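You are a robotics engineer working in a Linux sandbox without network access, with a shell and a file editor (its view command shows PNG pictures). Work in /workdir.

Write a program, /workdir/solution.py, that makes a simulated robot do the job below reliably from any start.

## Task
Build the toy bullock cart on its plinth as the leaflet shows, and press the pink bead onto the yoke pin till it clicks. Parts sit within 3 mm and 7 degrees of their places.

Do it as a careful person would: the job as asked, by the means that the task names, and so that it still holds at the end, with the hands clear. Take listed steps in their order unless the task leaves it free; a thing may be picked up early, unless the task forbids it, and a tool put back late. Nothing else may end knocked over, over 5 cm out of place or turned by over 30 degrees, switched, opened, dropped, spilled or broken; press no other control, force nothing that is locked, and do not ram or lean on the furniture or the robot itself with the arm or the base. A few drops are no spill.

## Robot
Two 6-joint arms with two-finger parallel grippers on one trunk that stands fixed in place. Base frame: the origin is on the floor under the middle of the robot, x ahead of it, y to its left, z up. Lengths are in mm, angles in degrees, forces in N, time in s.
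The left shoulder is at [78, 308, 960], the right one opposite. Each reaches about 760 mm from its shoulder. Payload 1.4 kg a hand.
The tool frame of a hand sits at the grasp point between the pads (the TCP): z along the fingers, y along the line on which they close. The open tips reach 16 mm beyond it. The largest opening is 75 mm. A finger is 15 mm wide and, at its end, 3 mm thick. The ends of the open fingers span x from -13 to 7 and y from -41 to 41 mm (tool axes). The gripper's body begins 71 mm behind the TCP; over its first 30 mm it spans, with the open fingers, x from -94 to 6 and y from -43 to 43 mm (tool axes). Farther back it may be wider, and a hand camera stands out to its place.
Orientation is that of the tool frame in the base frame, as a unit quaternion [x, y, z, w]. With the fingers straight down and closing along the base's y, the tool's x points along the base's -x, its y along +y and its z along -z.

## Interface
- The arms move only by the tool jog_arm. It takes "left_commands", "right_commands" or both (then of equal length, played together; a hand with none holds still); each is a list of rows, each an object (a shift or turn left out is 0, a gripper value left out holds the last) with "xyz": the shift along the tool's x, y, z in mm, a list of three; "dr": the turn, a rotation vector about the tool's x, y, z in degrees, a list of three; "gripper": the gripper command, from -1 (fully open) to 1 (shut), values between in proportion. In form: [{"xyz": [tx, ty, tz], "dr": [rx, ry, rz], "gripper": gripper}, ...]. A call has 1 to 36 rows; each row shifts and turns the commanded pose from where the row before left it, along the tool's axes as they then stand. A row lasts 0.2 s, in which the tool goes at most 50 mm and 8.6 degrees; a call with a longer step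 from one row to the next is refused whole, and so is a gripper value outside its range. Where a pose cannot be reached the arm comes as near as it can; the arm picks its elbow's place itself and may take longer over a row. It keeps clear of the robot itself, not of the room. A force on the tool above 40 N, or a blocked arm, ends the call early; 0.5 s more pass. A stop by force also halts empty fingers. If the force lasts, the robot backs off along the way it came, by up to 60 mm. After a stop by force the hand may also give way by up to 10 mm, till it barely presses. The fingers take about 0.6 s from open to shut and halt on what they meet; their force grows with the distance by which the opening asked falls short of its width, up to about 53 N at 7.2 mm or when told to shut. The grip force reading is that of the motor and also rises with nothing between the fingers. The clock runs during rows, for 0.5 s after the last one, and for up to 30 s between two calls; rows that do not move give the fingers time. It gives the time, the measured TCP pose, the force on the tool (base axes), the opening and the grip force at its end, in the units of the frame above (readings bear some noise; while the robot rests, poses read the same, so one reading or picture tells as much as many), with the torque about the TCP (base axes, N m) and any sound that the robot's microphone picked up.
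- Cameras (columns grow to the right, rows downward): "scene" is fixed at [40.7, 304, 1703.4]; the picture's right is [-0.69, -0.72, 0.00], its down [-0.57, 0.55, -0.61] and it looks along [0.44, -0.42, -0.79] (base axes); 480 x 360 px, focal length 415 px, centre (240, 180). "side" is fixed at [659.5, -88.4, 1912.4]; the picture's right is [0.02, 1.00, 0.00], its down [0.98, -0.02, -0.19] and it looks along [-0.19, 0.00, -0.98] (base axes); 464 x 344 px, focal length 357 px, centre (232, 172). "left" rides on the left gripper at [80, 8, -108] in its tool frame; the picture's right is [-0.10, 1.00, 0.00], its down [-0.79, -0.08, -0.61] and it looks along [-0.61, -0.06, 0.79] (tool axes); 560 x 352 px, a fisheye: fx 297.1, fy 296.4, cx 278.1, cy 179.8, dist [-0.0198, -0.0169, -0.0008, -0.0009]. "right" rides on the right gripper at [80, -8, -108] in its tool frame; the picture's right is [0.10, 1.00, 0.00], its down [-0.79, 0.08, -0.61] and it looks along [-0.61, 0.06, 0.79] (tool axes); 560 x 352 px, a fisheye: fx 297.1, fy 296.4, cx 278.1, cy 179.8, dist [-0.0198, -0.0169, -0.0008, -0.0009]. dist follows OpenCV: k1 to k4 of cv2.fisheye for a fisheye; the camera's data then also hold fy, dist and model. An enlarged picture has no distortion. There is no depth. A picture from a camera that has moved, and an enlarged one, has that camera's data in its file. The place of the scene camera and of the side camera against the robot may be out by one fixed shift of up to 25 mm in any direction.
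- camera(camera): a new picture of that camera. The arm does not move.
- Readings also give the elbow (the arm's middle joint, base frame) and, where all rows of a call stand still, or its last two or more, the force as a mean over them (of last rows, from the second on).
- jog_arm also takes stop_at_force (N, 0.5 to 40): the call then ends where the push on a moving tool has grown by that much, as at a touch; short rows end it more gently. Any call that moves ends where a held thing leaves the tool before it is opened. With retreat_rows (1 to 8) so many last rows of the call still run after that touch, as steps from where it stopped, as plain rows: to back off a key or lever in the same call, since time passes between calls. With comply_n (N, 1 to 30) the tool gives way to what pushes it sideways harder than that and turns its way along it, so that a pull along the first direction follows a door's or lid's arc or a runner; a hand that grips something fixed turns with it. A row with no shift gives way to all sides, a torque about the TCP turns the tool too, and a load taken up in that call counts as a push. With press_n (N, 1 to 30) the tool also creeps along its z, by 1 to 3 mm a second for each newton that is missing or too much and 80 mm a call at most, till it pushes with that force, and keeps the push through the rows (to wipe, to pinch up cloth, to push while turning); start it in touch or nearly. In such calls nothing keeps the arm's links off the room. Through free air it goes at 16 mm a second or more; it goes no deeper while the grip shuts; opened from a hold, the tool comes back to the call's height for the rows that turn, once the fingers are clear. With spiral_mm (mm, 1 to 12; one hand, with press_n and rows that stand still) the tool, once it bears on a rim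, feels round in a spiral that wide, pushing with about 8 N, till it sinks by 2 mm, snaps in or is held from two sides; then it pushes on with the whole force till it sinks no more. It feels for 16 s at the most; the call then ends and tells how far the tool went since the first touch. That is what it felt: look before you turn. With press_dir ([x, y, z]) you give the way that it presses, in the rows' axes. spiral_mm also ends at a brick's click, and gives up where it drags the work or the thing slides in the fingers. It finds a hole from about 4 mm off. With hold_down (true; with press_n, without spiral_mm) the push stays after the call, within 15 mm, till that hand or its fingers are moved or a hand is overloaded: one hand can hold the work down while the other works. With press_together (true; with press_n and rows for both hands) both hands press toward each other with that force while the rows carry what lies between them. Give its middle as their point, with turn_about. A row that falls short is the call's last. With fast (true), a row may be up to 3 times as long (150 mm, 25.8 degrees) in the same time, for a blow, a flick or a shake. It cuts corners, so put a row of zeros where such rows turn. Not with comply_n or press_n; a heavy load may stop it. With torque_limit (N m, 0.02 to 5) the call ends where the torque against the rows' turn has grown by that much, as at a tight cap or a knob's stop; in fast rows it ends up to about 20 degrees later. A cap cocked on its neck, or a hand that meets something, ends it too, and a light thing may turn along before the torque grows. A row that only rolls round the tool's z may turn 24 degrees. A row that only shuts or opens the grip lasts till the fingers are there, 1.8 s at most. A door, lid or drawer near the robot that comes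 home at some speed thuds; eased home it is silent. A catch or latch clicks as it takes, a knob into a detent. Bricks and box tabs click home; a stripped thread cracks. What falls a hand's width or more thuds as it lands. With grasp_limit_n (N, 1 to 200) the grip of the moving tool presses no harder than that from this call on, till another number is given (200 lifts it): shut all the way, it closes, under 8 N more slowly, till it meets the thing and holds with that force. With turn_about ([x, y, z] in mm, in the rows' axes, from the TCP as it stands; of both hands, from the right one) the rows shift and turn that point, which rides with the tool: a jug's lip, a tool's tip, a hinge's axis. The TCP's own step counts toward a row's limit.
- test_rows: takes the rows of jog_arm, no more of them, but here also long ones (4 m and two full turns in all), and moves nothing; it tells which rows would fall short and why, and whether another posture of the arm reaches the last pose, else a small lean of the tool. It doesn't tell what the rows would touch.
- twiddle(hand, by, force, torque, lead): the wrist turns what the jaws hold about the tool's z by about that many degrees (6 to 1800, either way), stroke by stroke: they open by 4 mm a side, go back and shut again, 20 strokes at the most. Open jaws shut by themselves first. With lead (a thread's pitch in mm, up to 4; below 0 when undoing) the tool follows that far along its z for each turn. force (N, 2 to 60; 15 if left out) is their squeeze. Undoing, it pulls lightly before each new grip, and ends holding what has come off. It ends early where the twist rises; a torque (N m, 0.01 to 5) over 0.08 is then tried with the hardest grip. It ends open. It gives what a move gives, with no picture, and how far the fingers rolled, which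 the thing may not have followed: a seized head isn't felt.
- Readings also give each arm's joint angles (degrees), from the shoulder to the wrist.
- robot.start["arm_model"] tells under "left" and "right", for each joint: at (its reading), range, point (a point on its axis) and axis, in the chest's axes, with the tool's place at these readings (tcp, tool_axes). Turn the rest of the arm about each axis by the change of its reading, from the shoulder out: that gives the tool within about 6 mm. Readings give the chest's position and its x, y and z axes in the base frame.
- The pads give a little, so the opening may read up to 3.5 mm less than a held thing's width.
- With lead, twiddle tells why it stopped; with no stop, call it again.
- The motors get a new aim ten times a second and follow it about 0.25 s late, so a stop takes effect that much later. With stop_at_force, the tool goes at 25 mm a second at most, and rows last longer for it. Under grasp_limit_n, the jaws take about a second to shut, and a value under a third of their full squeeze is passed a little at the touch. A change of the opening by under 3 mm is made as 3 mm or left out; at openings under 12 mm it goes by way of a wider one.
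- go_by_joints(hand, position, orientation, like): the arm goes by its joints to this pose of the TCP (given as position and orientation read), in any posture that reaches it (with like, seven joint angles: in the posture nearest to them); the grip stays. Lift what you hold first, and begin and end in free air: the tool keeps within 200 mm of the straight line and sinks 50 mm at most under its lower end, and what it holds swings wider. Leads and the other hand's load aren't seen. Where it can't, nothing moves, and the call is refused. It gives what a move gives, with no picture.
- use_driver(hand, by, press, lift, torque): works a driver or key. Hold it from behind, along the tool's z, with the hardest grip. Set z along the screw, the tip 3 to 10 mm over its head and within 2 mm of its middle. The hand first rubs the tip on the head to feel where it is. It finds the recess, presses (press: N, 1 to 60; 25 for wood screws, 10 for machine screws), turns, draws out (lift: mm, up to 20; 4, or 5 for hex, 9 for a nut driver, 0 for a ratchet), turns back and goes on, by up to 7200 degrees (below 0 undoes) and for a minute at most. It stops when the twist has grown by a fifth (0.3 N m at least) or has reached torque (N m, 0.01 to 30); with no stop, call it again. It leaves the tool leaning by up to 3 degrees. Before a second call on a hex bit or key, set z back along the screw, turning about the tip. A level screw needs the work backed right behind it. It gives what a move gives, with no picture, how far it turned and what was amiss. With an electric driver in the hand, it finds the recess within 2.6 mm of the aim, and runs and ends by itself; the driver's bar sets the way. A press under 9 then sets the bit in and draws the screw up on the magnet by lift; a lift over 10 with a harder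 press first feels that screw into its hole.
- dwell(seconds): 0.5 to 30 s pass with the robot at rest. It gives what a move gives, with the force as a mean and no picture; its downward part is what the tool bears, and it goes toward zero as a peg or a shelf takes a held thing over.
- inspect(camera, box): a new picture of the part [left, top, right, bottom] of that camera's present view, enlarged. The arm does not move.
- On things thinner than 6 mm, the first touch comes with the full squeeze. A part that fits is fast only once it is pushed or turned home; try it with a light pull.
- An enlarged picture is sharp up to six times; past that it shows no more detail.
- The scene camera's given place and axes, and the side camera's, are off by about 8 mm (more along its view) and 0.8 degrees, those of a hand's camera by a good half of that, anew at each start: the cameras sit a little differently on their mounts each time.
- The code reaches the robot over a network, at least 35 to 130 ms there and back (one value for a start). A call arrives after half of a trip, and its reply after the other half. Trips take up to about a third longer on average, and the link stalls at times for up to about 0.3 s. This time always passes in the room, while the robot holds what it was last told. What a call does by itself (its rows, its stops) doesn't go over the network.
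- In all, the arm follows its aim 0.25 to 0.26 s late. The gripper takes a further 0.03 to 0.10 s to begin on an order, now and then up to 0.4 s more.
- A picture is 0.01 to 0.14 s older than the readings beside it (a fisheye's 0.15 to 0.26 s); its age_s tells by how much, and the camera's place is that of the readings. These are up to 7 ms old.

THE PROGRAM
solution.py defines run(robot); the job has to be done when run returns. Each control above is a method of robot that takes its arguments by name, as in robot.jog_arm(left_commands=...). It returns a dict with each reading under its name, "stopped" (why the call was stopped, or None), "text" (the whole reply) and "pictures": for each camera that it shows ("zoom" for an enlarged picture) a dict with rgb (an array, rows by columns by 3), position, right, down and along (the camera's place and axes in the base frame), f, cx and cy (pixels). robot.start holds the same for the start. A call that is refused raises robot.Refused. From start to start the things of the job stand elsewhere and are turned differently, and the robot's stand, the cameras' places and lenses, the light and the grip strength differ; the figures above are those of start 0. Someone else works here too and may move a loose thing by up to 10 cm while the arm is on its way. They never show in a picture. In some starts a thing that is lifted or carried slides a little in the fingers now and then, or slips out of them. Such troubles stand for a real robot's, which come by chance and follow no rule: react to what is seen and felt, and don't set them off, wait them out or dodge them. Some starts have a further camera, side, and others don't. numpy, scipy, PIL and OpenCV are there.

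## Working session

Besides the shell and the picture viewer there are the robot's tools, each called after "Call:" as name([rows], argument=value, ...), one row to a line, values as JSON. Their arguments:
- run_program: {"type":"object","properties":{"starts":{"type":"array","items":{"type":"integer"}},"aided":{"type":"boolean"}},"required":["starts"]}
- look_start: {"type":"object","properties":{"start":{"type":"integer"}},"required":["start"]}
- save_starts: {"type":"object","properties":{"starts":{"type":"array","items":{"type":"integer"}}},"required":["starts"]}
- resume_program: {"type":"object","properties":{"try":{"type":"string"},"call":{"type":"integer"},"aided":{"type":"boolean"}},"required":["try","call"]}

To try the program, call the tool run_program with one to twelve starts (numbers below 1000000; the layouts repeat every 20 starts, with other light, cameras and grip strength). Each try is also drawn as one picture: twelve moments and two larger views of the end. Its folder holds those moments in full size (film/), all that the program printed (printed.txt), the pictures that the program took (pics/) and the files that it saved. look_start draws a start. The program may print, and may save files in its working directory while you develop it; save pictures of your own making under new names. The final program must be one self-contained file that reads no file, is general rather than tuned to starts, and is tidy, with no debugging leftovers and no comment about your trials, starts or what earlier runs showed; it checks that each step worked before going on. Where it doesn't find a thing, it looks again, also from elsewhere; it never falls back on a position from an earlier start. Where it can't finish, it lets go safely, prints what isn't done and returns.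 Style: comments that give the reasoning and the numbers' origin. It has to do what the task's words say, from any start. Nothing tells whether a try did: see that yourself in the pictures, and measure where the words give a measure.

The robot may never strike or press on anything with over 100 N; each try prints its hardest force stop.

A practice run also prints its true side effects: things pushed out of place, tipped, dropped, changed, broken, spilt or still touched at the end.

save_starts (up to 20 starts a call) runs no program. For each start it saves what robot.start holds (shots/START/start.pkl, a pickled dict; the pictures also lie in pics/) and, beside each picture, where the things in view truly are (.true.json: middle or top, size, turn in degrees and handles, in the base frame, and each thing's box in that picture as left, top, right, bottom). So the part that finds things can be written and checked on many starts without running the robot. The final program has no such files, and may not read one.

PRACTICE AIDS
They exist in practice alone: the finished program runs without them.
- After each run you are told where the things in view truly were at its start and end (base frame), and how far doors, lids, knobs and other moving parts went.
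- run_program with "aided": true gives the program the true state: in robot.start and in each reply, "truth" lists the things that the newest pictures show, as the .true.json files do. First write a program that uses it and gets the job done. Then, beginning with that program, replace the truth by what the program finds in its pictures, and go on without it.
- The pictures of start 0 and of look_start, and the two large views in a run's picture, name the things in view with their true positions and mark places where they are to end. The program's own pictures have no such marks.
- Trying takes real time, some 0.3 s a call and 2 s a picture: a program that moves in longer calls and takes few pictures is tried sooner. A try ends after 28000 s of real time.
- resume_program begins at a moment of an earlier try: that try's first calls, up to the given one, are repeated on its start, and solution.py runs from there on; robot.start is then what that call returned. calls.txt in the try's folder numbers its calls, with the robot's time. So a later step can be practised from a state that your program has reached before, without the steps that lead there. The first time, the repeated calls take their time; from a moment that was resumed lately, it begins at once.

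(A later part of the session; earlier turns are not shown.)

```bash
cd /workdir && cat src/f_arm.py
```

```text
# ---------------------------------------------------------------- the arms
# Joints: heading, shoulder, elbow, wrist pitch, wrist yaw, roll. The lengths are those of the robot's arm model.

UPPER_ARM, FOREARM, WRIST, TOOL = (0, 0, 264), (-60, 0, 245), (0, 0, 74), (44, 0, 166.3)
JOINT_AXES, LINKS = (Z, Y, Y, Y, -X, Z), ((20, 0, 0), UPPER_ARM, FOREARM, WRIST, (0, 0, 0), TOOL)
# The stops, less a margin. With the elbow straighter than this the hand sways for seconds, unseen by the readings.
LOWEST, HIGHEST = np.array([-120, -60, 36, -85, -80, -115]) * DEG, np.array([120, 110, 165, 85, 80, 115]) * DEG
# Friction makes a joint stop this far short of its command after a sudden step, and after a steady move (measured).
BAND, LAG = np.array([[0.26, 1.2, 0.8, 0.7, 0.6, 0.5], [0.27, 1.2, 0.95, 1.1, 0.62, 0.55]]) * DEG
SCATTER = np.array([0.3, 0.25, 0.2, 0.18, 0.12, 0.1]) * DEG         # of a small turn; the first joint also has play
TICK = 0.1 * DEG        # joints are read in such steps
STIFFNESS = np.array([80, 80, 80, 10, 10, 10]) * 1000.0     # N mm a radian; from how joints lag under a known push
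HELD_UP = np.array([2.5, 4.5, 4.5, 4.5, 4, 4]) * DEG        # twice the most that a joint falls short in free air
OPEN = 75
GENTLY = 0.1        # of the full speed: 24 mm a second, at which a touch on the table stays far under 40 N


def link_poses(side, joints):
    """The frames at the shoulder, elbow, wrist pitch, wrist centre (twice) and TCP."""
    pose, poses = shift(60, 300 * side, 960), []
    for axis, link, angle in zip(JOINT_AXES, LINKS, np.moveaxis(joints, -1, 0)):
        pose = pose @ turn(axis, angle) @ shift(link)
        poses.append(pose)
    return poses


def joints_for(side, poses):
    """The joint angles that give these TCP poses, with the elbow up; NaN beyond the arm's reach."""
    x, y, z = np.moveaxis(poses[..., :3, :3], (-1, -2), (0, 1))
    wrist = TOOL[0] * -x + TOOL[2] * -z + np.moveaxis(poses[..., :3, 3] - (60, 300 * side, 960), -1, 0)
    heading = np.arctan2(wrist[1], wrist[0])
    cos, sin = np.cos(heading), np.sin(heading)
    pitch = np.arctan2(cos * z[0] + sin * z[1], z[2]) % (2 * np.pi)
    yaw = np.arcsin(np.clip(cos * z[1] - sin * z[0], -1, 1))
    roll = np.arctan2(cos * x[1] - sin * x[0], cos * y[1] - sin * y[0])
    out = np.hypot(wrist[0], wrist[1]) - LINKS[0][0] - WRIST[2] * np.sin(pitch)
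    up, upper, fore = wrist[2] - WRIST[2] * np.cos(pitch), UPPER_ARM[2], np.linalg.norm(FOREARM)
    bend = (out ** 2 + up ** 2 - upper ** 2 - fore ** 2) / (2 * upper * fore)
    bend = np.arccos(np.where(abs(bend) < 1, bend, np.nan))
    shoulder = np.arctan2(out, up) - np.arctan2(fore * np.sin(bend), upper + fore * np.cos(bend))
    elbow = bend - np.arctan2(FOREARM[0], FOREARM[2])
    return np.stack([heading, shoulder, elbow, pitch - shoulder - elbow, yaw, roll], -1)


def camera_pose(data):
    axes = np.c_[data['right'], data['down'], data['along']]
    return frame(Rotation.from_matrix(axes).as_matrix(), data['position'])


class Camera(Node):
    """A camera; its given place is off by a little that stays the same throughout."""

    def __init__(self, world, robot, name, hand=None):
        super().__init__(world, name)
        self.robot, self.hand, self.lens = robot, hand, robot.start['pictures'][name]
        self.mount = camera_pose(self.lens) if hand is None else inverse(hand.reading) @ camera_pose(self.lens)
        self.put(hand, self.mount, *((0.8, 16) if hand is None else (0.5, 3.5)))

    def box(self, points):
        """The corners of the part of the camera's view that holds these points, as far as they are in it."""
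        lens, size = self.lens, np.array(self.lens['rgb'].shape[1::-1])
        seen = carry(inverse(self.pose()), points)
        off_axis = np.minimum(angle_between(seen, Z), 80 * DEG)[:, None]
        pixels = (lens['cx'], lens['cy']) + lens['f'] * unit(seen[:, :2]) * (off_axis if 'dist' in lens else np.tan(off_axis))
        low, high = np.clip(pixels.min(0), 0, size), np.clip(pixels.max(0), 0, size)
        half = np.maximum((high - low) / 2, size / 12)          # it is sharp up to six times
        middle = np.clip((low + high) / 2, half, size - half)
        return np.array([middle - half, middle + half]).astype(int)

    def zoom(self, points):
        return Picture(self.robot.inspect(camera=self.name, box=self.box(points).ravel().tolist())['pictures']['zoom'], self)

    def preview(self, points):
        """The view that a hand's enlarged picture of these points would have."""
        lens, size = self.lens, np.full(2, self.lens['rgb'].shape[1])
        corners = np.array(list(itertools.product(*(self.box(points) - (lens['cx'], lens['cy'])).T))) / lens['f']
        corners = unit(corners) * np.tan(np.minimum(np.linalg.norm(corners, axis=1, keepdims=True), 1.1))
        focal = size[0] / np.ptp(corners, axis=0).max()
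        return View(self, focal, (size - focal * (corners.min(0) + corners.max(0))) / 2, size)


class Hand(Node):
    """An arm. Its node is the true tool frame: the reading, turned and shifted about the TCP (in base axes) by an
    error of which one part lasts and one part wanders as the arm moves."""

    LASTING, WANDERING = np.repeat([3.5 * DEG, 6], 3), np.repeat([1.1 * DEG, 3.5], 3)
    SETTLE = 2      # rows of rest after a move; before that the hand still swings and pictures lag

    def __init__(self, world, robot, name):
        super().__init__(world, name, size=12)
        self.robot, self.side, self.held = robot, 1 if name == 'left' else -1, None
        self.errors, self.reading = np.zeros(12), None
        self.shunned = []       # postures that the arm has failed to get to
        world.spread[self.slots, self.slots] = np.diag(np.r_[self.LASTING, self.WANDERING] ** 2)
        self.fingers = [Node(world, 'finger', finger_shape(side), 0) for side in (1, -1)]
        palm = Node(world, 'palm', palm_shape(), 0)
        self.limbs = [Node(world, 'limb', Shape([rod('unknown', -np.array(link), (0, 0, 0), 50)], 30, 30), 0) for link in LINKS[1:4]]
        for node in self.fingers + [palm]:
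            node.parent = self
        self.body = self.fingers + [palm] + self.limbs
        world.scenery += self.body
        world.hands.append(self)
        self.take_in(robot.start)
        self.camera = Camera(world, robot, name, self)
        self.band, self.lag = BAND.copy(), LAG.copy()
        self.lose_aim()

    def motion(self):
        motion = np.zeros((6, len(self.belief.spread)))
        motion[:, self.slots] = np.tile(adjoint(shift(self.local[:3, 3])), 2)
        return motion

    def correct(self, step):
        self.errors = self.errors + step
        self.local = self.true_pose(self.reading)

    def true_pose(self, reading, sign=1):
        """The true pose at a reading, or with sign -1 the reading at a true pose."""
        error = sign * (self.errors[:6] + self.errors[6:])
        return frame(turn(error[:3])[:3, :3] @ reading[..., :3, :3], reading[..., :3, 3] + error[3:])

    def joints_for(self, poses):
        return joints_for(self.side, self.true_pose(poses, -1))

    def strain(self, joints):
        """The cost of a posture: 0 well within the joints' ranges, rising toward their ends, infinite beyond."""
        room = np.minimum(joints - LOWEST, HIGHEST - joints) / DEG
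        cost = np.sum(np.clip(1 - room / (10, 10, 22, 12, 20, 14), 0, 1) ** 2, -1)
        for other in self.shunned:
            cost = cost + 1.5 * np.exp(-np.sum((joints - other) ** 2, -1) / (30 * DEG) ** 2)
        return np.where(np.all(room > 0, -1), 4 * cost, np.inf)

    def wander(self, travel):
        """The wandering error is renewed over some 200 mm of travel."""
        keep, slots, spread = np.exp(-travel / 200), slice(self.slots.start + 6, self.slots.stop), self.belief.spread
        spread[slots] *= keep
        spread[:, slots] *= keep
        spread[slots, slots] += np.diag(self.WANDERING ** 2 * (1 - keep ** 2))
        self.errors = self.errors * np.repeat([1, keep], 6)

    def stand(self, joints, width):
        """Sets the arm's frames to a posture, a real or an imagined one."""
        poses = link_poses(self.side, joints)
        if self.reading is not None:
            step = inverse(self.reading) @ poses[-1]
            self.wander(np.linalg.norm(step[:3, 3]) + 200 * np.linalg.norm(rotvec(step)))
        self.joints, self.width, self.reading, self.local = joints, width, poses[-1], self.true_pose(poses[-1])
        for finger, side in zip(self.fingers, (1, -1)):
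            finger.local = shift(0, side * width / 2, 0)
        for limb, pose in zip(self.limbs, poses[1:]):
            limb.local = pose

    def take_in(self, reply):
        """Takes the pose from the joints' readings; the reading of the pose itself has more noise."""
        heading, shoulder, _, elbow, pitch, yaw, roll = np.array(reply[self.name + '_joint angles']) * DEG
        self.stand(np.array([-self.side * heading, shoulder, elbow, pitch, self.side * (yaw - 90 * DEG), -self.side * roll]),
                   reply[self.name + '_grip_width'])

    def lose_aim(self):
        """The aim is the posture to which the motors pull. It can't be read, only reckoned from the rows sent (which
        add up to aim + bias) and from where the joints stop. Once the robot has set it by itself, that starts anew."""
        self.aim, self.bias, self.aim_known = self.joints.copy(), np.zeros(6), np.zeros(6, bool)

    def rows(self, aims, paces):
        """Rows that take the aim through these postures, straight in the joints and at such shares of the full speed."""
        joints, self.aim = [self.aim + self.bias], aims[-1]
        for aim, pace in zip(np.add(aims, self.bias), np.broadcast_to(paces, len(aims))):
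            for count in itertools.count(1):
                poses = link_poses(self.side, np.linspace(joints[-1], aim, count + 1))[-1]
                moves = inverse(poses[:-1]) @ poses[1:]
                size = max(np.linalg.norm(moves[:, :3, 3], axis=1).max() / 48, np.linalg.norm(rotvec(moves), axis=1).max() / (8.4 * DEG))
                if size < pace:
                    break
            joints += list(np.linspace(joints[-1], aim, count + 1)[1:])
        poses = link_poses(self.side, np.array(joints))[-1]
        moves = inverse(poses[:-1]) @ poses[1:]
        return [{'xyz': xyz, 'dr': dr} for xyz, dr in zip(moves[:, :3, 3].tolist(), (rotvec(moves) / DEG).tolist())]

    def send(self, rows):
        """Plays rows."""
        for first in range(0, len(rows), 36):
            try:
                reply = self.robot.jog_arm(**{self.name + '_commands': rows[first:first + 36]})
            except self.robot.Refused as refusal:
                self.lose_aim()
                raise Trouble(f'a move was refused: {refusal}')
            if self.held is not None and any(sound in str(reply.get('heard')) for sound in ('snap', 'click')):
                self.held.must_click = False
            stopped = reply['stopped'] or next((key for key in reply if 'out of reach' in key), None)
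            if stopped and self.held is not None:
                reply = self.robot.dwell(seconds=0.6)       # if the part is gone, the fingers show it by then
            for hand in self.belief.hands:      # an arm at rest creeps, too
                hand.take_in(reply)
            if stopped:
                self.lose_aim()
            for hand in self.belief.hands:
                hand.check_hold()
            if stopped:
                raise Trouble(f'a move of the {self.name} arm ended early: {stopped}')

    def check_hold(self):
        """Fingers that lose a part shut all the way."""
        if self.held is not None and self.width < 0.5:
            part, self.held = self.held, None
            part.hand_over(None)
            part.local, part.checked = self.belief.settle(part.shape, part.local), False
            raise Trouble(f'the {part.name} slipped out of the {self.name} hand')

    def relax(self, *rows):
        """Takes the aim back to the joints, so that the arm no longer pushes; then plays these rows."""
        self.send(self.rows([self.joints], 1) + list(rows))

    def go(self, path, pace=1.0, opening=None, free=True):
        """Goes through these postures. Each joint's aim leads by what friction takes in its direction, and by nothing
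        where it is to stand; at a slow pace that lead is taken up first, so that the joints start together.
        A free move is one that should touch nothing."""
        aims, last, far = [self.aim], self.joints, np.sum(abs(np.diff([self.joints, *path], axis=0))) > 15 * DEG
        paces = []
        for joints, speed in zip(path, np.broadcast_to(pace, len(path))):
            change = joints - last
            ways = np.sign(change) * (abs(change) > TICK)
            if speed < 1 and np.any(abs(last + 0.9 * ways * self.band - aims[-1]) > 0.6 * self.band):
                aims.append(last + 0.9 * ways * self.band)
                paces.append(max(speed, 0.4))
            aims.append(joints + ways * self.lag)
            paces.append(speed)
            last = joints
        rows = self.rows(aims[1:], paces) + [{} for _ in range(self.SETTLE if far else 1)]
        if opening is not None:
            rows[0]['gripper'] = 1 - 2 * opening / OPEN
        self.send(rows)
        if free and (self.held is None or not self.held.large):       # under the plinth's weight the arm sags
            if self.aim_known.all() and np.any(abs(last - self.joints) > HELD_UP):
                log('      held up', ((last - self.joints) / DEG).round(1))
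                self.relax()
                self.lose_aim()
                raise Trouble(f'something holds the {self.name} arm up')
            known = self.aim_known
            self.learn_friction(self.lag, LAG, ways * (abs(change) > 3 * TICK), last - self.joints, 0.25)
            # A bias that outlasts long moves is a fault in the sum of the rows.
            self.bias = self.bias * np.where(known, 0.7 if far else 1, 0.1)

    def learn_friction(self, band, usual, ways, miss, gain):
        """A joint that falls short has its aim elsewhere than reckoned, or a wider band. The bias is bounded,
        since it may just as well be a touch that holds the joint back."""
        most = np.where(self.aim_known, 2, 6) * DEG
        bias = np.clip(self.bias + abs(ways) * np.where(self.aim_known, gain, 0.8) * miss, -most, most)
        band[:] = np.clip(band + 0.3 * gain * self.aim_known * ways * miss, 0.7 * usual, 1.4 * usual)
        self.aim, self.bias, self.aim_known = self.aim + self.bias - bias, bias, self.aim_known | (ways != 0)

    def nudge(self, change):
        """Turns some joints a little while friction holds the rest. From rest a joint jumps by half a degree at least,
        so smaller turns are made by a pulse of one row: the drive passes on 0.6 of that, and the joint makes 0.7 of
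        what lies beyond its band. Returns False if the joints act as though the hand had met something."""
        start, ways, small = self.joints, np.sign(change), abs(change) < 0.65 * DEG
        change = np.where(small, change, change - 0.15 * DEG * ways)        # going too far would cost more
        lead = np.where(small, (change / 0.7 + ways * self.band) / 0.6, change + ways * self.band)
        aims = [start + lead, start + ~small * lead, start + ~small * change]
        if np.any(abs(self.aim - start) > 0.5 * self.band):
            aims.insert(0, start)
        self.send(self.rows(aims, 1))
        miss = start + change - self.joints + 0.5 * TICK * ways * (self.joints == start)
        if np.any(self.aim_known & (abs(miss) > 1.3 * DEG + 0.15 * abs(change))):
            log('      nudge blocked', (miss / DEG).round(1))
            self.relax()
            return False
        self.learn_friction(self.band, BAND, ways, miss / np.where(small, 0.7, 1), np.where(small, 0.45, 0.25))
        return True

    def line(self, start, end):
        """Postures along the straight line between two true poses."""
        count = int(np.linalg.norm(end[:3, 3] - start[:3, 3]) / 30) + 1
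        shares = np.arange(1, count + 1) / count
        path = self.joints_for(shift(np.outer(shares, end[:3, 3] - start[:3, 3])) @ start @ turn(rotvec(inverse(start) @ end), shares))
        # Planning keeps a margin that may be used up here.
        if not np.all((path > LOWEST - np.array([3, 3, 10, 3, 6, 3]) * DEG) & (path < HIGHEST + 3 * DEG)):
            raise Trouble(f'the {self.name} arm does not reach')
        return list(path)

    def slide(self, *poses, pace=0.6, **options):
        """Goes to true poses in straight lines, all at one pace or each at its own."""
        lines = list(map(self.line, (self.pose(), *poses), poses))
        self.go(sum(lines, []), np.repeat(np.broadcast_to(pace, len(poses)), [len(line) for line in lines]), **options)

    def withdraw(self, move, pace=0.4):
        """Gets away from a touch by that shift or, where the arm can't do so, by rising from the shoulder."""
        try:
            path = self.line(self.pose(), shift(move) @ self.pose())
        except Trouble:
            path = [self.joints - np.eye(6)[1] * np.linalg.norm(move) / 450]
        self.go(path, pace, free=False)

    def rates(self, points):
        """How points that ride on the tool move as each joint turns (joints, points, 3)."""
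        places = carry(self.true_pose(link_poses(self.side, self.joints + 1e-4 * np.eye(7, 6))[-1]), points)
        return (places[:6] - places[6]) / 1e-4

    def leader(self, points, way):
        """The joint that moves these points most nearly along that line, and by how much for each radian."""
        rates = self.rates(points).mean(1)
        joint = np.argmax(abs(unit(rates[:5]) @ way))
        return joint, rates[joint] @ way

    def fewest_turns(self, points, miss, tolerance, way=None):
        """The change of joints that makes up for the miss of these points best, counting the scatter and the tilt that
        each joint brings. If a way is given, the joint that leads along it is free, and only the miss across it counts."""
        rates, free = self.rates(points), [] if way is None else [self.leader(points, way)[0]]
        if way is not None:     # it matters less that the points arrive together
            rates, miss = (v - 0.6 * ((v - v.mean(-2, keepdims=True)) @ way)[..., None] * way for v in (rates, miss))
        best = (np.inf, None)
        for count in range(4):
            for joints in itertools.combinations([joint for joint in range(6) if joint not in free], count):
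                joints, change = list(joints), np.zeros(6)
                change[joints + free] = np.linalg.lstsq(rates[joints + free].reshape(-1, miss.size).T, miss.ravel(), 1e-6)[0]
                left = np.linalg.norm(miss - np.tensordot(change, rates, 1), axis=1).max()
                if count == 0 and left < tolerance:
                    return change, True
                tilt = np.linalg.norm([change[0], change[1:4].sum(), change[4], 0.4 * change[5]]) / DEG
                scatter = ((SCATTER ** 2 + (0.15 * change) ** 2) * dot(rates, rates).mean(1) + 0.02) @ (abs(change) > TICK / 2)
                cost = left ** 2 + 0.15 * (scatter + tilt ** 2)
                if count and cost < best[0]:
                    best = cost, change
        return best[1], False

    def trim(self, points, targets, tolerance, way=None, gap=0):
        """Brings points that ride on the tool to their targets, step by step and with as few joints as will do,
        while friction holds the others. With a way (outward), they stop about that gap short of the targets, where
        one joint alone can take them on: its path is then free of scatter. Returns how far they were moved (infinite
        after a touch)."""
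        start = carry(self.pose(), points)
        for _ in range(6):
            change, done = self.fewest_turns(points, targets - carry(self.pose(), points), tolerance, way)
            if way is not None:
                joint, rate = self.leader(points, way)
                change[joint] += gap / rate
                change[joint] *= not -gap < change[joint] * rate < 0.55 * gap
                done = done and change[joint] == 0
            log('      trim', (targets - carry(self.pose(), points)).round(1).tolist(), (change / DEG).round(2), done)
            if done:
                break
            if not self.nudge(change * (abs(change) > 0.3 * TICK)):
                return np.inf
        return np.linalg.norm(carry(self.pose(), points) - start, axis=1).max()

    def led_on(self, points, way, distance):
        """The posture in which the leading joint alone has moved these points that far along the way."""
        joint, rate = self.leader(points, way)
        return self.joints + np.eye(6)[joint] * distance / rate

    def stab(self, points, targets, way, depth):
        """Takes the points on by the leading joint alone till they are 3 mm past the targets, then straight on."""
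        entered = self.led_on(points, way, np.mean((targets - carry(self.pose(), points)) @ way) - 3)
        pose = self.true_pose(link_poses(self.side, entered)[-1])
        end = shift(np.mean(targets - carry(pose, points), 0) - depth * way) @ pose
        self.go([entered] + self.line(pose, end), GENTLY, free=False)

    def bear(self, point, loads):
        """Bears on what the hand touches with each load in turn: a force (N) at that point of the tool and a torque
        (N mm) about it, in base axes. The wrist is so soft that an aim which merely lay beyond the touch would bend it;
        instead each joint's aim leads by its share of the load."""
        tools = self.true_pose(link_poses(self.side, self.joints + 1e-4 * np.eye(7, 6))[-1]) @ shift(point)
        rates = np.c_[tools[:6, :3, 3] - tools[6, :3, 3], rotvec(tools[:6] @ inverse(tools[6]))] / 1e-4
        leads = np.asarray(loads) @ rates.T / STIFFNESS
        leads += self.band * np.clip(3 * leads / self.band, -1, 1)
        self.send(self.rows(list(self.joints + leads), 0.35) + [{}])

    def grip(self, opening):
        self.relax({'gripper': 1 - 2 * opening / OPEN}, {})
```

```bash
cd /workdir && cat src/h_move.py
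```

```text
# ---------------------------------------------------------------- getting about, and looking

def around(point, radius):
    return point + radius * SPREAD_OUT


class Robot:
    """Both arms and all cameras, with what is known of the things."""

    PARKED = np.array([75, -5, 95, 80, 0, 0]) * DEG       # the left hand up and out to its side
    APART = 60      # a little nearer to each other, the robot holds the arms back by itself

    def __init__(self, robot):
        self.world = World()
        self.hands = [Hand(self.world, robot, name) for name in ('left', 'right')]
        self.cameras = [Camera(self.world, robot, name) for name in ('scene', 'side') if name in robot.start['pictures']]
        self.not_at = {name: [] for name in self.world.kinds}      # places that looked right from afar, and weren't

    def other(self, hand):
        return self.hands[hand is self.hands[0]]

    @staticmethod
    def balls(hand, joints, opening):
        """The balls that cover an arm and what it holds, in each of these postures."""
        centres, radii = arm_balls(hand.side, joints, np.full(len(joints), opening))
        tools = link_poses(hand.side, joints)[-1]
        if hand.held is not None:
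            points = hand.held.shape.points
            points = np.vstack([points[(steps(100, 1) * len(points)).astype(int)], hand.held.shape.extremes[::2]])
            centres = np.hstack([centres, carry(tools @ hand.held.local, points)])
            radii = np.r_[radii, np.full(len(points), 2)]
        return carry(hand.true_pose(tools) @ inverse(tools), centres), radii

    def gaps_between_arms(self, hand, joints, others=()):
        """For each posture, the gap to the other arm as it stands and in the other postures given."""
        other = self.other(hand)
        (mine, radii), (theirs, their_radii) = (
            (centres[:, few], radii[few]) for centres, radii in (
                self.balls(hand, joints, OPEN), self.balls(other, np.array([other.joints, *others]), other.width))
            for few in [(radii > 10) | (np.arange(len(radii)) % 6 == 0)])
        gaps = [(cdist(mine.reshape(-1, 3), centres) - their_radii).min(1) for centres in theirs]
        return (np.min(gaps, 0).reshape(len(joints), -1) - radii).min(1)

    def way_to(self, hand, goal, opening):
        """Postures that lead to the goal clear of all things, by raising or unfolding the arm if need be. The other
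        arm is in the way only if it holds something. Returns the room to spare, the path and all postures along it."""
        room, best = Room(self.world, hand.held), (-np.inf,)
        detours = [(first, last, 0, 0) for first, last in sorted(itertools.product((0, 6, 13, 22, 34), repeat=2), key=sum)]
        detours += [(up, up, aside, out) for aside, out in ((0, 20), (0, 40), (20, 0), (40, 0), (30, 30)) for up in (0, 13)]
        for first, last, aside, out in detours:
            ends = [joints + DEG * np.array([hand.side * aside, -up, -out, 0, 0, 0])
                    for joints, up in ((hand.joints, first), (goal, last)) if up or aside or out]
            path = [hand.joints, *np.clip(np.reshape(ends, (-1, 6)), LOWEST - 5 * DEG, HIGHEST), goal]
            joints = np.vstack([np.linspace(a, b, int(abs(b - a).max() / (2 * DEG)) + 2) for a, b in zip(path, path[1:])])
            centres, radii = self.balls(hand, joints, max(opening, hand.width))
            gaps = room.gaps(centres, radii)
            if self.other(hand).held is not None:
                gaps = np.minimum(gaps, self.gaps_between_arms(hand, joints) - self.APART + Room.FAR)
            # Near its ends a way can't be clearer than they are.
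            travel = np.r_[0, np.cumsum(np.linalg.norm(np.diff(centres[:, 0], axis=0), axis=1))]
            needed = np.minimum(np.minimum(gaps[0] + 0.15 * travel, gaps[-1] + 0.15 * (travel[-1] - travel)), Room.FAR) - 4
            if (gaps - needed).min() > best[0]:
                best = (gaps - needed).min(), path[1:], joints
            if best[0] >= 0:
                break
        return best

    def travel(self, hand, goal, opening=None, elbow_room=50):
        """Takes an arm through free air to a posture. The other arm makes way, and leaves it that much room there."""
        if not np.all(np.isfinite(goal)):
            raise Trouble('the place is out of reach')
        _, path, joints = self.way_to(hand, goal, hand.width if opening is None else opening)
        gaps = self.gaps_between_arms(hand, joints)
        if gaps.min() < min(self.APART, gaps[0] - 5) or gaps[-1] < self.APART + elbow_room:
            self.park(self.other(hand))
        hand.shunned.append(goal)       # it stays so unless the arm gets there
        hand.go(path, opening=opening)
        hand.shunned.pop()

    def park(self, hand):
        """Takes an empty hand out of the way; a part is never carried beyond the table."""
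        goal = self.PARKED * (hand.side, 1, 1, 1, 1, 1)
        if hand.held is None and abs(goal - hand.joints).max() > 5 * DEG:
            hand.go(self.way_to(hand, goal, hand.width)[1])

    def viewpoints(self, hand, target, distances, steep, others):
        """For each direction of sight, the handiest posture in which the arm is clear of all else, with its cost."""
        azimuth, down, distance, roll = (grid.ravel() for grid in np.meshgrid(
            np.arange(-180, 180, 15) * DEG, np.arange(12, 90, 11) * DEG, distances, np.arange(0, 360, 30) * DEG, indexing='ij'))
        # The fingers fill one half of the picture, so the target goes into the other half.
        cameras = (shift(target) @ turn(Z, azimuth) @ turn(Y, down + 90 * DEG) @ turn(Z, roll)
                   @ shift(-distance[:, None] * Z) @ turn(X, -(10 + distance / 40) * DEG))
        joints = hand.joints_for(cameras @ inverse(hand.camera.local))
        costs = np.nan_to_num(hand.strain(joints) + ((down / DEG - steep) / 25) ** 2 + (distance - distances[0]) / 150
                              + 0.6 * np.linalg.norm(joints - hand.joints, axis=-1), nan=np.inf, posinf=np.inf)
        by_roll = costs.reshape(-1, 12)
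        usable = np.flatnonzero(by_roll < np.sort(by_roll)[:, 3:4])
        if len(usable) and self.other(hand).held is not None:
            usable = usable[self.gaps_between_arms(hand, joints[usable], others) > self.APART + 5]
        if len(usable):
            usable = usable[Room(self.world).gaps(*self.balls(hand, joints[usable], OPEN)) > 22]
        best = {(azimuth[k], down[k]): k for k in usable[np.argsort(-costs[usable])]}
        return [(costs[k], hand, joints[k]) for k in best.values()]

    def rank_views(self, hands, target, distances, steep, judge=None, sights=(), others=()):
        """Postures of these hands, if empty, in which the camera looks at the target from about that steeply above
        (degrees), best first. The judge tells the cost of what a camera would see; earlier lines of sight are shunned."""
        options = sum((self.viewpoints(hand, target, distances, steep, others) for hand in hands if hand.held is None), [])
        ranked, real = [], self.world.remember()
        for cost, hand, joints in sorted(options, key=lambda option: option[0])[:60]:
            if cost < min([option[0] for option in ranked], default=np.inf) or len(ranked) < 4:
                hand.stand(joints, OPEN)
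                sight = unit(target - hand.camera.pose()[:3, 3])
                cost += sum(5 * np.exp(-(angle_between(sight, other) / (30 * DEG)) ** 2) for other in sights)
                ranked.append((cost + (0 if judge is None else judge(hand.camera)), hand, joints, sight))
                self.world.restore(real)
        return sorted(ranked, key=lambda option: option[0])

    def take_view(self, ranked, sights):
        """Goes to the first of these views to which there is a clear way. Returns its camera, or None."""
        for _, hand, joints, sight in ranked[:8]:
            if self.way_to(hand, joints, OPEN)[0] > -8:
                self.travel(hand, joints, OPEN, 0)
                sights.append(sight)
                return hand.camera

    def view(self, things, points, distances, steep, sights):
        """Brings a hand's camera to where a picture of these points shows most of these things."""
        def judge(camera):
            shown = [min(1, e.worth.sum() / 30) for e in self.world.edges(camera.preview(points), things, 50)]
            return 8 * (1 - sum(shown) / len(things))

        target = (points.min(0) + points.max(0)) / 2
        return self.take_view(self.rank_views(self.hands, target, distances, steep, judge if things else None, sights), sights)

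    def look(self, camera, points, *focus):
        return self.read(camera.zoom(points), *focus)

    def read(self, picture, *focus):
        """Corrects the belief by a picture. If a thing in focus doesn't fit, the picture is read again, allowing for
        a small and then a large jolt. The picture then tells each thing's support."""
        world, camera = self.world, picture.camera
        things = [thing for thing in world.scenery if isinstance(thing, Thing) and (not focus or thing.large or any(
            np.linalg.norm(thing.middle() - other.middle()) < other.shape.reach + 60 for other in focus))]
        things += [finger for hand in self.hands for finger in hand.fingers if camera.hand is not None]
        before, best, strays = world.remember(), -np.inf, []
        for jolt in (0, 1, 3):
            for hand in self.hands:     # the joints have some play even at rest
                hand.wander(0.7 + 12 * jolt ** 2 * (hand is camera.hand or hand.held in focus))
            for thing in strays:
                thing.jolt(jolt)
            edges = world.track(picture, things)
            support = {e.thing: e.support for e in edges}
            worth = sum(support.get(thing, world.FAIR) for thing in focus) - 0.03 * jolt
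            if worth > best:
                best, picture.support, after = worth, support, world.remember()
                picture.edges, picture.jolt = edges, jolt  # DEV
            world.restore(before)
            strays += [thing for thing in focus if support.get(thing, 1) < thing.good - 0.05 * (jolt > 0) and thing not in strays]
            if all(picture.support.get(thing, 1) >= thing.good - 0.07 * (jolt > 0) for thing in focus):
                break
        world.restore(after)
        return picture

    def allowed(self, thing):
        """Where a thing can be: the trays stand to either side, the leaflet behind."""
        low, high = {'left tray': ((280, 50), (800, 570)), 'right tray': ((280, -600), (800, -80)), 'plinth': ((230, -350), (800, 300)),
                     'leaflet': ((680, -500), (1100, 500))}.get(thing.name, ((200, -750), (850, 750)))

        def allowed(points):
            fine = np.all((points[..., :2] > low) & (points[..., :2] < high), -1)
            if not thing.large:
                fine = fine & self.world.on_table(points, (8, 40))
            for place in self.not_at[thing.name]:
                fine = fine & (np.linalg.norm((points - place)[..., :2], axis=-1) > 18)
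            return fine
        return allowed

    def seek_in(self, pictures, things):
        world = self.world
        all_odds = [Odds(picture, world.scenery) for picture in pictures]
        for thing in things:
            if thing not in world.scenery and world.find(thing, all_odds, self.allowed(thing)):
                # Of a tray, a look from afar is enough.
                thing.checked = thing.large and thing is not world.plinth
                if thing.large:
                    for picture in pictures:
                        world.track(picture, [other for other in world.scenery if other.rides_on(thing)])

    @staticmethod
    def patch(x, y, half_x, half_y):
        return np.array([(x + a, y + b, z) for a in (-half_x, half_x) for b in (-half_y, half_y) for z in (TABLE_TOP, TABLE_TOP + 60)])

    def search(self, things):
        """Seeks whichever of these things have no known place: with the fixed cameras, then from above with a hand."""
        world = self.world

        def missing():
            return [thing for thing in things if thing not in world.scenery]

        for camera in self.cameras:
            if missing():
                for hand in self.hands:
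                    self.park(hand)
                pictures = [self.look(camera, self.patch(520, y, 260, 250)) for y in (-400, -30, 340)]
                wide = camera.zoom(self.patch(620, 0, 400, 700) + 250 * np.outer(np.arange(8) == 7, Z))
                if world.table not in world.scenery:
                    world.see_table(pictures + [wide])
                    self.seek_in(pictures, [world.left_tray, world.right_tray, world.plinth])
                    self.seek_in([wide], [world.leaflet])
                if camera.name == 'scene':      # the things found so far have corrected the camera's place
                    world.see_table(pictures + [wide])
                self.seek_in(pictures, things)
        edge = world.table.pose()[0, 3] + world.table.shape.points[:, 0].min()
        places = [np.array([edge + x, y, TABLE_TOP + 20]) for x in (110, 330) for y in (-480, -240, 0, 240, 480)]
        while missing() and places:
            # The search spreads from where the thing was last seen or, at first, from the side where such parts are kept.
            first = missing()[0]
            hint = first.middle() if first.local[:3, 3].any() else (500, 350 if first.name in ('linchpin', 'bead') else -450, TABLE_TOP)
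            points = self.patch(*places.pop(np.argmin(np.linalg.norm(np.subtract(places, hint), axis=1)))[:2], 140, 150)
            camera = self.view([], points, (300, 360), 70, [])
            if camera is not None:
                self.seek_in([self.look(camera, points)], things)
        return not missing()

    def refind(self, thing, picture, radius):
        """Finds a thing anew near its believed place, however it may lie there."""
        world, place, before = self.world, thing.middle(), self.world.remember()
        end_for_end = shift(thing.shape.middle) @ turn(X, np.pi) @ shift(-thing.shape.middle)
        believed = [(None, thing.pose())] + [(None, thing.pose() @ end_for_end)] * thing.kind.round
        world.hide(thing)
        found = world.find(thing, [Odds(picture, world.scenery)],
                           lambda points: np.linalg.norm((points - place)[..., :2], axis=-1) < radius, believed)
        if not found:
            world.restore(before)
        thing.checked = found
        return found

    def spot(self, camera, thing, points):
        """Whether a thing shows about where it is believed to be; in doubt it is sought anew around there."""
        picture = self.look(camera, points, thing)
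        thing.support = picture.support.get(thing, 0)
        return (thing.support >= thing.good and self.world.overhang(thing) < 4) or self.refind(thing, picture, 20 + thing.shape.reach / 2)

    def inspect_closely(self, thing):
        """Whether the thing is near its believed place. One clear view is enough, or two poor ones that agree."""
        sights, places, reach = [], [], thing.shape.reach
        for _ in range(3):
            points = around(thing.middle(), reach + 40)
            camera = self.view([thing], points, reach + np.array([170, 240, 320]), 70 if thing.parent is None else 50, sights)
            if camera is None:
                break
            if (self.spot(camera, thing, points) if thing.large else self.refind(thing, self.look(camera, points), 45)
                    ) or self.refind(thing, self.look(camera, around(thing.middle(), reach + 120)), 150):
                agrees = any(np.linalg.norm(thing.middle() - place) < 5 for place in places)
                if thing.support > thing.good - (0.12 if agrees else 0.03):
                    return True
                places.append(thing.middle())
            elif not places and (thing.parent is None or len(sights) > 1):
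                break
        return False

    def locate(self, thing):
        """Makes sure, from near by, where and how a thing lies."""
        if isinstance(thing.parent, Thing):
            self.locate(thing.parent)
        for _ in range(5):
            if thing in self.world.scenery and thing.checked:
                return
            if not self.search([thing]):
                break
            thing.checked = self.inspect_closely(thing)
            if not thing.checked:
                self.not_at[thing.name].append(thing.middle())
                self.world.lose(thing)
        self.not_at[thing.name] = []
        if not (thing in self.world.scenery and thing.checked):
            raise Trouble(f'the {thing.name} is nowhere to be seen')
```

```bash
cd /workdir && cat src/g_plan.py; sed -n 268,287p src/i_job.py
```

```text
# ---------------------------------------------------------------- planning grasps and ways

class Grasps:
    """All ways to hold a kind of part: tool poses in its frame (grasps, symmetric copies), widths and costs."""

    def __init__(self, kind, pinches):
        points, found = kind.shape.points, []
        for point, closing, cost in pinches:
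            for side in (1, -1)[:1 if kind.round else 2]:
                across = along(side * np.array(closing), point) @ turn(X, 90 * DEG)
                x, y, z = carry(inverse(across), points).T
                spans = abs(y[np.hypot(x, z) < (7 if cost >= BY_EDGES else 4)])
                width = 2 * spans[spans < max(15, spans.min() + 3)].max()
                near = points[abs(y) > width / 2 - 0.5]
                by_ends = kind.round and not np.any([point[:2], closing[:2]])      # then the copies go all round
                for angle, depth in itertools.product(range(0, 360, 360 if by_ends else 12), (3, 8, 11.5, 13.5)):
                    tool = across @ turn(Y, angle * DEG) @ shift(0, 0, -depth)
                    if self.clears_palm(carry(inverse(tool), points[::5])) and self.fits(carry(inverse(tool), near), width):
                        found.append((tool, width, cost + 0.8 * (depth / 11.5) ** 6, depth, cost >= BY_EDGES))
        tools, self.widths, self.costs, self.depths, self.by_edges = map(np.array, zip(*found))
        self.tools = kind.copies @ tools[:, None]

    @staticmethod
    def clears_palm(points):
        """The block between the fingers begins 61 mm behind the TCP."""
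        x, y, z = points.T
        return np.all(z > np.where((abs(x + 44) < 60) & (abs(y) < 55), -50, -62))

    @staticmethod
    def fits(points, width):
        """Whether fingers that close to that width meet the part nowhere but at the pinch."""
        x, y, z = points.T
        back, front, inner, outer = finger_spans(z)
        gap = abs(y) - width / 2
        return not np.any((z < 17.5) & (x > back - 1.5) & (x < front + 1.5) & (gap > inner + 0.7) & (gap < outer + 8))


def cover_hand():
    """Balls (x, y, z, radius, finger) that cover the hand, with margins that grow away from the fingertips."""
    balls, z = [], 14.0
    while z > -70:
        back, front, _, outer = finger_spans(z)
        radius = max(2, 0.5 * outer)
        balls += [(x, side * (outer - radius), z, radius + 0.5 + 0.05 * (16 - z), side) for side in (1, -1)
                  for x in np.linspace(back + radius, front - radius, int((front - back) / radius / 1.9) + 1)]
        z -= 1.7 * radius
    balls += [(x, y, -83, 19, 0) for x in (-84, -57, -30, -3) for y in (-39, -13, 13, 39)]
    balls += [(-44, 0, z, 38, 0) for z in (-110, -135)] + [(-44, 0, -166, 54, 0)]
    balls += [(x, 0, -119, 17, 0) for x in (10, 32, 54)] + [(x, y, -114, 21, 0) for x in (72, 84) for y in (-6, 6)]
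    return np.array(balls)


HAND_BALLS = cover_hand()
CHEST_FRONT, CHEST_TOP = 180, 1005      # 10 mm beyond where the robot holds a hand back by itself (found with test_rows)
SHOULDER, LIMB_RADIUS = (75, 305, 975), 55
BACK_OFF = 45       # how far from a grasp the open hand waits


def hand_balls(tools, openings):
    return carry(tools, HAND_BALLS[:, :3] + np.asarray(openings)[..., None, None] / 2 * HAND_BALLS[:, 4:] * Y)


def forearm_balls(side, joints):
    elbow, wrist = (pose[:, None, :3, 3] for pose in link_poses(side, joints)[1:3])
    return wrist + np.linspace(0, 1, 6)[:, None] * (elbow - wrist)


def arm_balls(side, joints, openings):
    """Centres and radii of the balls of the hand and the forearm, in each of these postures."""
    return (np.hstack([hand_balls(link_poses(side, joints)[-1], openings), forearm_balls(side, joints)]),
            np.r_[HAND_BALLS[:, 3], np.full(6, LIMB_RADIUS)])


class Room:
    """Tells how far an arm stays from the things on the table, from the table and from the robot's chest."""

    FAR = 30

    def __init__(self, world, without=None):
        things = [thing for thing in world.scenery if isinstance(thing, Thing) and not thing.rides_on(without)]
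        self.world, self.without = world, without
        self.points = np.vstack([np.zeros((1, 3))] + [carry(thing.pose(), thing.shape.points) for thing in things])
        # The larger a ball, the thinner the cloud of points that will do for it.
        self.trees = [cKDTree(self.points[np.unique(self.points // size @ (1, 1e4, 1e8), return_index=True)[1]], balanced_tree=False)
                      for size in (1, 3, 8)]

    def gaps(self, centres, radii, far=FAR):
        x, y, z = np.moveaxis(centres, -1, 0)
        gaps = np.min([z - self.world.ground(centres, (self.without, self.world.bed)), np.maximum(x - CHEST_FRONT, z - CHEST_TOP),
                       np.sqrt((x - SHOULDER[0]) ** 2 + (abs(y) - SHOULDER[1]) ** 2 + (z - SHOULDER[2]) ** 2) - LIMB_RADIUS], 0)
        gaps, classes = np.minimum((gaps - radii).min(1), far), np.digitize(radii, (8, 25))
        for size in np.unique(classes)[::-1]:
            these, clear = classes == size, gaps > -5
            distances = self.trees[size].query(centres[clear][:, these], distance_upper_bound=radii[these].max() + far)[0]
            gaps[clear] = np.minimum(gaps[clear], (distances - radii[these]).min(1))
        return gaps

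    def arm_gaps(self, hand, joints, openings):
        return self.gaps(*arm_balls(hand.side, joints, openings))

    def crowding(self, tools, openings, lift, graze=1.5, exact=True):
        """The cost of tight room for the hand at each of these poses: the open hand comes or goes along its z, the part
        along the lift. The arm is soft, so it may graze things by a little. If not exact, only the ground counts."""
        centres, radii = hand_balls(tools, openings), HAND_BALLS[:, 3]
        back, costs = -BACK_OFF * tools[:, None, :3, 2], np.zeros(len(tools))
        for move, weight, few in ((0 * back, 4, 1), (0.3 * back, 1, 3), (back, 1, 5), (0 * back + lift, 1, 3))[:4 if exact else 1]:
            keep, these = np.isfinite(costs), (radii > 10) | (np.arange(len(radii)) % few == 0)
            moved = centres[keep][:, these] + move[keep]
            gaps = self.gaps(moved, radii[these], 8) if exact else (moved[..., 2] - self.world.ground(moved) - radii[these]).min(1, initial=8)
            costs[keep] += np.where(gaps > -graze, weight * (np.exp(-gaps / 3) - np.exp(-8 / 3)), np.inf)
        return costs

    def costs(self, hands, tools, openings, station, **options):
        """The cost, by hand and pose, of taking or leaving a part with the tool at these poses."""
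        costs = np.array([awkwardness(hand, tools, station.lift(), station.upright) for hand in hands])
        for hand, own in zip(hands, costs):
            these = np.flatnonzero(np.isfinite(own))
            own[these[self.gaps(forearm_balls(hand.side, hand.joints_for(tools[these])), np.full(6, LIMB_RADIUS), 1) < 0]] = np.inf
        these = np.isfinite(costs).any(0)
        costs[:, these] += self.crowding(tools[these], openings[these], station.lift(), **options)
        return costs


def awkwardness(hand, tools, lift, upright):
    """The cost of the tool's lean, and of the arm's postures as it comes to each of these poses and leaves it."""
    lifts, costs = np.broadcast_to(lift, tools.shape[:-2] + (3,)), hand.strain(hand.joints_for(tools))
    these = np.isfinite(costs) & (tools[..., 2, 2] < 0.1)
    tools, costs[~these] = tools[these], np.inf
    ends = hand.strain(hand.joints_for(np.array([tools @ shift(-BACK_OFF * Z), shift(lifts[these]) @ tools])))
    costs[these] = np.maximum(costs[these], ends.max(0)) + upright * (angle_between(tools[:, :3, 2], -Z) / (45 * DEG)) ** 2
    return costs


def outside_cart(points):
    """How far points (in the plinth's frame) lie outside the plinth and the lanes along which the wheels come."""
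    flat = points[..., :2]
    return np.minimum((abs(flat) - PLINTH_HALF).max(-1), (abs(flat - (BED_X, 0)) - (22, 105)).max(-1))


class Station:
    """A pose in which a part rests: on the ground (no base), or fitted to a base along its own z, that deep.
    The tips are the points of the part that go in first; unless given, the end of a peg. Once in, it may have to
    follow the lane of another station. Upright tells how much it matters that the tool is."""

    def __init__(self, base, local, depth=0.0, tips=None, play=0.4, lane=None, upright=1):
        self.base, self.local, self.depth, self.play, self.lane, self.upright = base, local, depth, play, lane, upright
        self.tips = np.array([-depth * Z] if tips is None else tips, float)

    def pose(self):
        return self.local if self.base is None else self.base.pose() @ self.local

    def way_out(self):
        return Z if self.base is None else self.pose()[:3, 2]

    def mouths(self):
        """Where the tips are as they first touch."""
        return carry(self.pose(), self.tips + self.depth * Z)

    def lift(self):
        return (self.depth + 22) * self.way_out()

    def copy_for(self, part):
        """The symmetric copy of this pose that the part is nearest to."""
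        poses = inverse(self.pose() @ part.kind.copies) @ part.pose()
        return part.kind.copies[np.argmax(np.trace(poses, axis1=1, axis2=2))]

    def misfit(self, part):
        """The part's pose relative to its place."""
        return inverse(self.pose()) @ part.pose() @ inverse(self.copy_for(part))

    def miss(self, part):
        """Where its tips are, from their places and along the station's axes."""
        return carry(self.misfit(part), self.tips) - self.tips

    def tilt(self, part):
        misfit = self.misfit(part)
        return angle_between(misfit[:3, 2], Z) if part.kind.round else np.linalg.norm(rotvec(misfit))

    def holds(self, part):
        """Whether the part sits here, with some margin to the 3 mm and 7 degrees that are allowed."""
        if part.name == 'bead':     # loose, it sits only 2 mm higher
            return not part.must_click
        miss = self.miss(part)
        return abs(miss[:, 2]).max() < 2.3 and np.linalg.norm(miss[:, :2], axis=1).max() < 2.2 + self.play and self.tilt(part) < 6 * DEG

    def engages(self, part):
        """Whether the part has at least begun to go in."""
        miss = self.miss(part)
        return (np.all((miss[:, 2] > -4) & (miss[:, 2] < self.depth - 3)) and self.tilt(part) < 14 * DEG
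                and np.linalg.norm(miss[:, :2], axis=1).max() < 2.6 + self.play)

    def assume(self, part, height, doubt):
        """Takes the part to be in here, that high (give or take the doubt) and turned about its axis as it was."""
        misfit, axis = self.misfit(part), abs(self.local[:3, 2])
        local = self.local @ shift(height * Z) @ turn(Z, np.arctan2(misfit[1, 0], misfit[0, 0])) @ self.copy_for(part)
        tilt = min(2.5, 150 * self.play / part.shape.reach)
        part.put(self.base, local, tilt + axis * (4 if part.kind.round else 0.5), self.play + axis * (doubt - self.play))


class Route:
    """The cheapest way to bring a part to one of its goals, if need be by putting it down and taking it anew."""

    REGRASP = 7

    def __init__(self, world, hands, part, goals, spare, makeshift=False):
        self.world, self.hands, self.part, self.goals, self.spare = world, hands, part, goals, spare
        self.room, self.pivot = Room(world, part), None       # the point of the tool about which a part pinched aslant rolls
        if makeshift not in part.kind.grasps:
            part.kind.grasps[makeshift] = Grasps(part.kind, part.kind.makeshifts if makeshift else part.kind.pinches)
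        self.fair_cost = self.REGRASP + 2       # below this, no way by another place is sought
        if goals is None:       # anywhere out of the way
            spots, self.fair_cost = self.spots(part.kind.steady_turns), 30
            self.goals = goals = [spots[int(step * len(spots))] for step in steps(min(len(spots), 24), 1)]
            if not goals:
                raise Trouble(f'there is no room to put the {part.name} down')
        self.grasps, self.stations = part.kind.grasps[makeshift], list(goals)
        self.tables, self.exact = [self.table(goal, True).min(-1) for goal in goals], set(range(len(goals)))

    def opening(self, width, station=None):
        """Fingers that leave a fitted part open less than those that come for a loose one."""
        return np.clip(width + (5 if station in self.goals and station.depth else self.spare), 13, OPEN)

    def table(self, station, exact):
        """Costs by hand, grasp and symmetric copy."""
        tools, shape = (station.pose() @ self.grasps.tools).reshape(-1, 4, 4), self.grasps.tools.shape[:2]
        openings = self.opening(np.repeat(self.grasps.widths, shape[1]), station)
        return self.room.costs(self.hands, tools, openings, station, exact=exact).reshape(2, *shape) + self.grasps.costs[:, None] / 2

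    def spots(self, turns):
        """Free, level places within easy reach, with the part turned in these ways; and the free holes made for it."""
        world, shape, cell = self.world, self.part.shape, 5
        if self.part.large:
            return [Station(None, pose) for pose in world.plinth_stops]
        grid = np.stack(np.meshgrid(np.arange(150, 800, cell), np.arange(-750, 750, cell), 0.0, indexing='ij'), -1)[:, :, 0]
        grid[..., 2] = levels = world.ground(grid)
        clear = world.on_table(grid, (22, 45)) & (levels == cv2.erode(levels, None))
        for pose in world.plinth.pose(), world.plinth_place:
            clear &= outside_cart(carry(inverse(pose), grid)) > 8

        def cells(points):
            return tuple(np.moveaxis(np.clip(np.round((points - grid[0, 0])[..., :2] / cell), 0, np.array(levels.shape) - 1), -1, 0).astype(int))

        points = self.room.trees[1].data
        clear[cells(points[points[:, 2] > levels[cells(points)] + 3])] = False
        room = cell * cv2.distanceTransform(np.uint8(clear), cv2.DIST_L2, 5)
        places, turns = grid[::2, ::2][room[::2, ::2] > 8], turns @ shift(-shape.middle)
        handy = abs(np.hypot(places[:, 0] - 60, abs(places[:, 1]) - 300) - 420)
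        places, handy = places[handy < 200], handy[handy < 200]
        outlines = carry(turns, shape.points[(steps(40, 1) * len(shape.points)).astype(int)])
        free = np.array([room[cells(places[:, None] + outline)].min(1) for outline in outlines])
        worth = np.where(free.max(0) > 8, np.minimum(free, 50).mean(0) - 0.2 * handy, -np.inf)
        stations = [Station(tray, pose, -shape.points[:, 2].min()) for tray, pose in self.part.homes
                    if self.part not in world.racked
                    and self.room.trees[0].query(carry(tray.pose() @ pose, 20 * Z))[0] > 14]
        for side in (1, 1, 1, -1, -1, -1, -1, 0, 0):        # some for each hand, some between them
            here = np.where(side * places[:, 1] > 0 if side else abs(places[:, 1]) < 220, worth, -np.inf)
            if here.max(initial=-np.inf) > -np.inf:
                best = here.argmax()
                worth[np.linalg.norm(places - places[best], axis=1) < 70] = -np.inf
                stations += [Station(None, pose) for pose in world.settle(shape, shift(places[best]) @ turns[free[:, best] > 8])]
        return stations

    def best(self, first_costs):
        """The number of the best next station and the whole cost, given what it costs to get to each station."""
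        totals = first_costs(True)
        if totals[:len(self.goals)].min() < self.fair_cost:
            return totals[:len(self.goals)].argmin(), totals[:len(self.goals)].min()
        if len(self.stations) == len(self.goals):
            self.stations += self.spots(self.part.kind.steady_turns)
            self.tables += [self.table(station, False).min(-1) for station in self.stations[len(self.goals):]]
        while True:
            tables = np.array(self.tables)
            to_go = np.where(np.arange(len(tables)) < len(self.goals), 0, np.inf)
            for _ in range(3):
                holding = (tables + to_go[:, None, None]).min(0)
                to_go = np.minimum(to_go, (tables + holding).min((1, 2)) + self.REGRASP)
            totals = first_costs(False) + to_go
            chain = [totals.argmin()]
            while chain[-1] >= len(self.goals) and len(chain) < 4:
                chain.append(np.argmin((tables[chain[-1]] + tables).min((1, 2)) + to_go + np.isin(range(len(tables)), chain) * 99))
            if self.exact.issuperset(chain) or totals.min() == np.inf:
                return chain[0], totals.min()
            for number in set(chain) - self.exact:
                self.tables[number] = self.table(self.stations[number], True).min(-1)
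                self.exact.add(number)

    def pick(self, station):
        """How tight the room is, the hand, the grasp's width and its tool pose (in the part's frame) to take the part.
        A grasp that has been used before has evidently not done the job, so others are preferred."""
        table = np.where(self.part.kind.alike, self.table(station, True), np.inf)
        for hand, grasp in self.part.grips:
            changes = inverse(grasp) @ self.grasps.tools
            distances = np.linalg.norm(changes[..., :3, 3], axis=-1) / 12 + np.linalg.norm(changes[..., :3, :3] - np.eye(3), axis=(2, 3))
            table[self.hands.index(hand)] += 3 * np.exp(-distances.min(1, keepdims=True) / 0.6)
        number, cost = self.best(lambda _: (table.min(-1) + np.array(self.tables)).min((1, 2)))
        if cost == np.inf:
            return None
        hand, grasp, copy = np.unravel_index(np.argmin(table + self.tables[number][..., None]), table.shape)
        self.cost, self.next = cost, self.stations[number]  # DEV
        self.pivot = self.grasps.depths[grasp] * Z if self.grasps.by_edges[grasp] else None
        width, tool = self.grasps.widths[grasp], self.grasps.tools[grasp, copy]
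        tightness = self.room.crowding(station.pose() @ tool[None], self.opening(width[None], station), station.lift())[0]
        return tightness, self.hands[hand], width, tool

    def put(self, hand):
        """The next station for the part as it really sits in the hand, and the symmetric copy to go for."""
        tools, known, self.room = self.part.kind.copies @ inverse(self.part.local), {}, Room(self.world, self.part)

        def costs(number):
            station, exact = self.stations[number], number in self.exact
            if (number, exact) not in known:
                openings = np.full(len(tools), self.opening(hand.width + 1, station))
                known[number, exact] = self.room.costs([hand], station.pose() @ tools, openings, station, graze=4, exact=exact)[0]
            return known[number, exact]

        number, cost = self.best(lambda _: np.array([costs(number).min() for number in range(len(self.stations))]))
        if cost < np.inf:
            return self.stations[number], self.part.kind.copies[costs(number).argmin()]
        # It is held so awkwardly that it can only be let go just above a free place, however it may then fall.
        for station in self.spots(turn(Z, np.arange(-60, 61, 30) * DEG) @ frame(self.part.pose()[:3, :3])):
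            for height in (0, 6, 14) * (not station.depth):
                tool = shift(height * Z) @ station.pose() @ inverse(self.part.local)
                if self.room.costs([hand], tool[None], np.array([hand.width + 8]), station, graze=4)[0, 0] < np.inf:
                    return Station(None, shift(height * Z) @ station.pose()), np.eye(4)
        raise Trouble(f'there is no place for the {self.part.name} as it is held')
        rest = Station(None, part.pose(), 0 if loose else 12, upright=PRESSING if part.must_click and not loose else 1)
        for spare, makeshift, drawback in ((14, False, 0), (8, False, 1.5), (9, True, 3.5))[:2 + (len(part.kind.makeshifts) > 0)]:
            if all(cost > 2 + drawback for cost, _ in options):
                route = Route(self.world, self.hands, part, None if makeshift else goals, spare, makeshift)
                choice = route.pick(rest)
                options += [(choice[0] + drawback, (route, *choice[1:]))] if choice else []
        if not options:
            part.checked = False
            raise Trouble(f'there is no way to take the {part.name} to its place')
        log('   tightness', [round(option[0], 1) for option in options])
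        return min(options, key=lambda option: option[0])[1]

    def reach_for(self, part, goals):
        """Chooses a grasp that leads to one of the goals, and brings the open hand before it."""
        for _ in range(4):
            self.locate(part)
            route, hand, width, grasp = self.choose_grasp(part, goals)
            tool = part.pose() @ grasp
            log('pick', part.name, hand.name, 'cost %.1f' % route.cost, 'direct' if route.next in route.goals else 'via', 'w %.1f' % width, 'at', tool[:3, 3].round(), 'z', tool[:3, 2].round(2), 'grasp', grasp[:3, 3].round(), 'q', (hand.joints_for(tool) / DEG).round())
            # The fingers open wider than planned where that leaves them more room.
```

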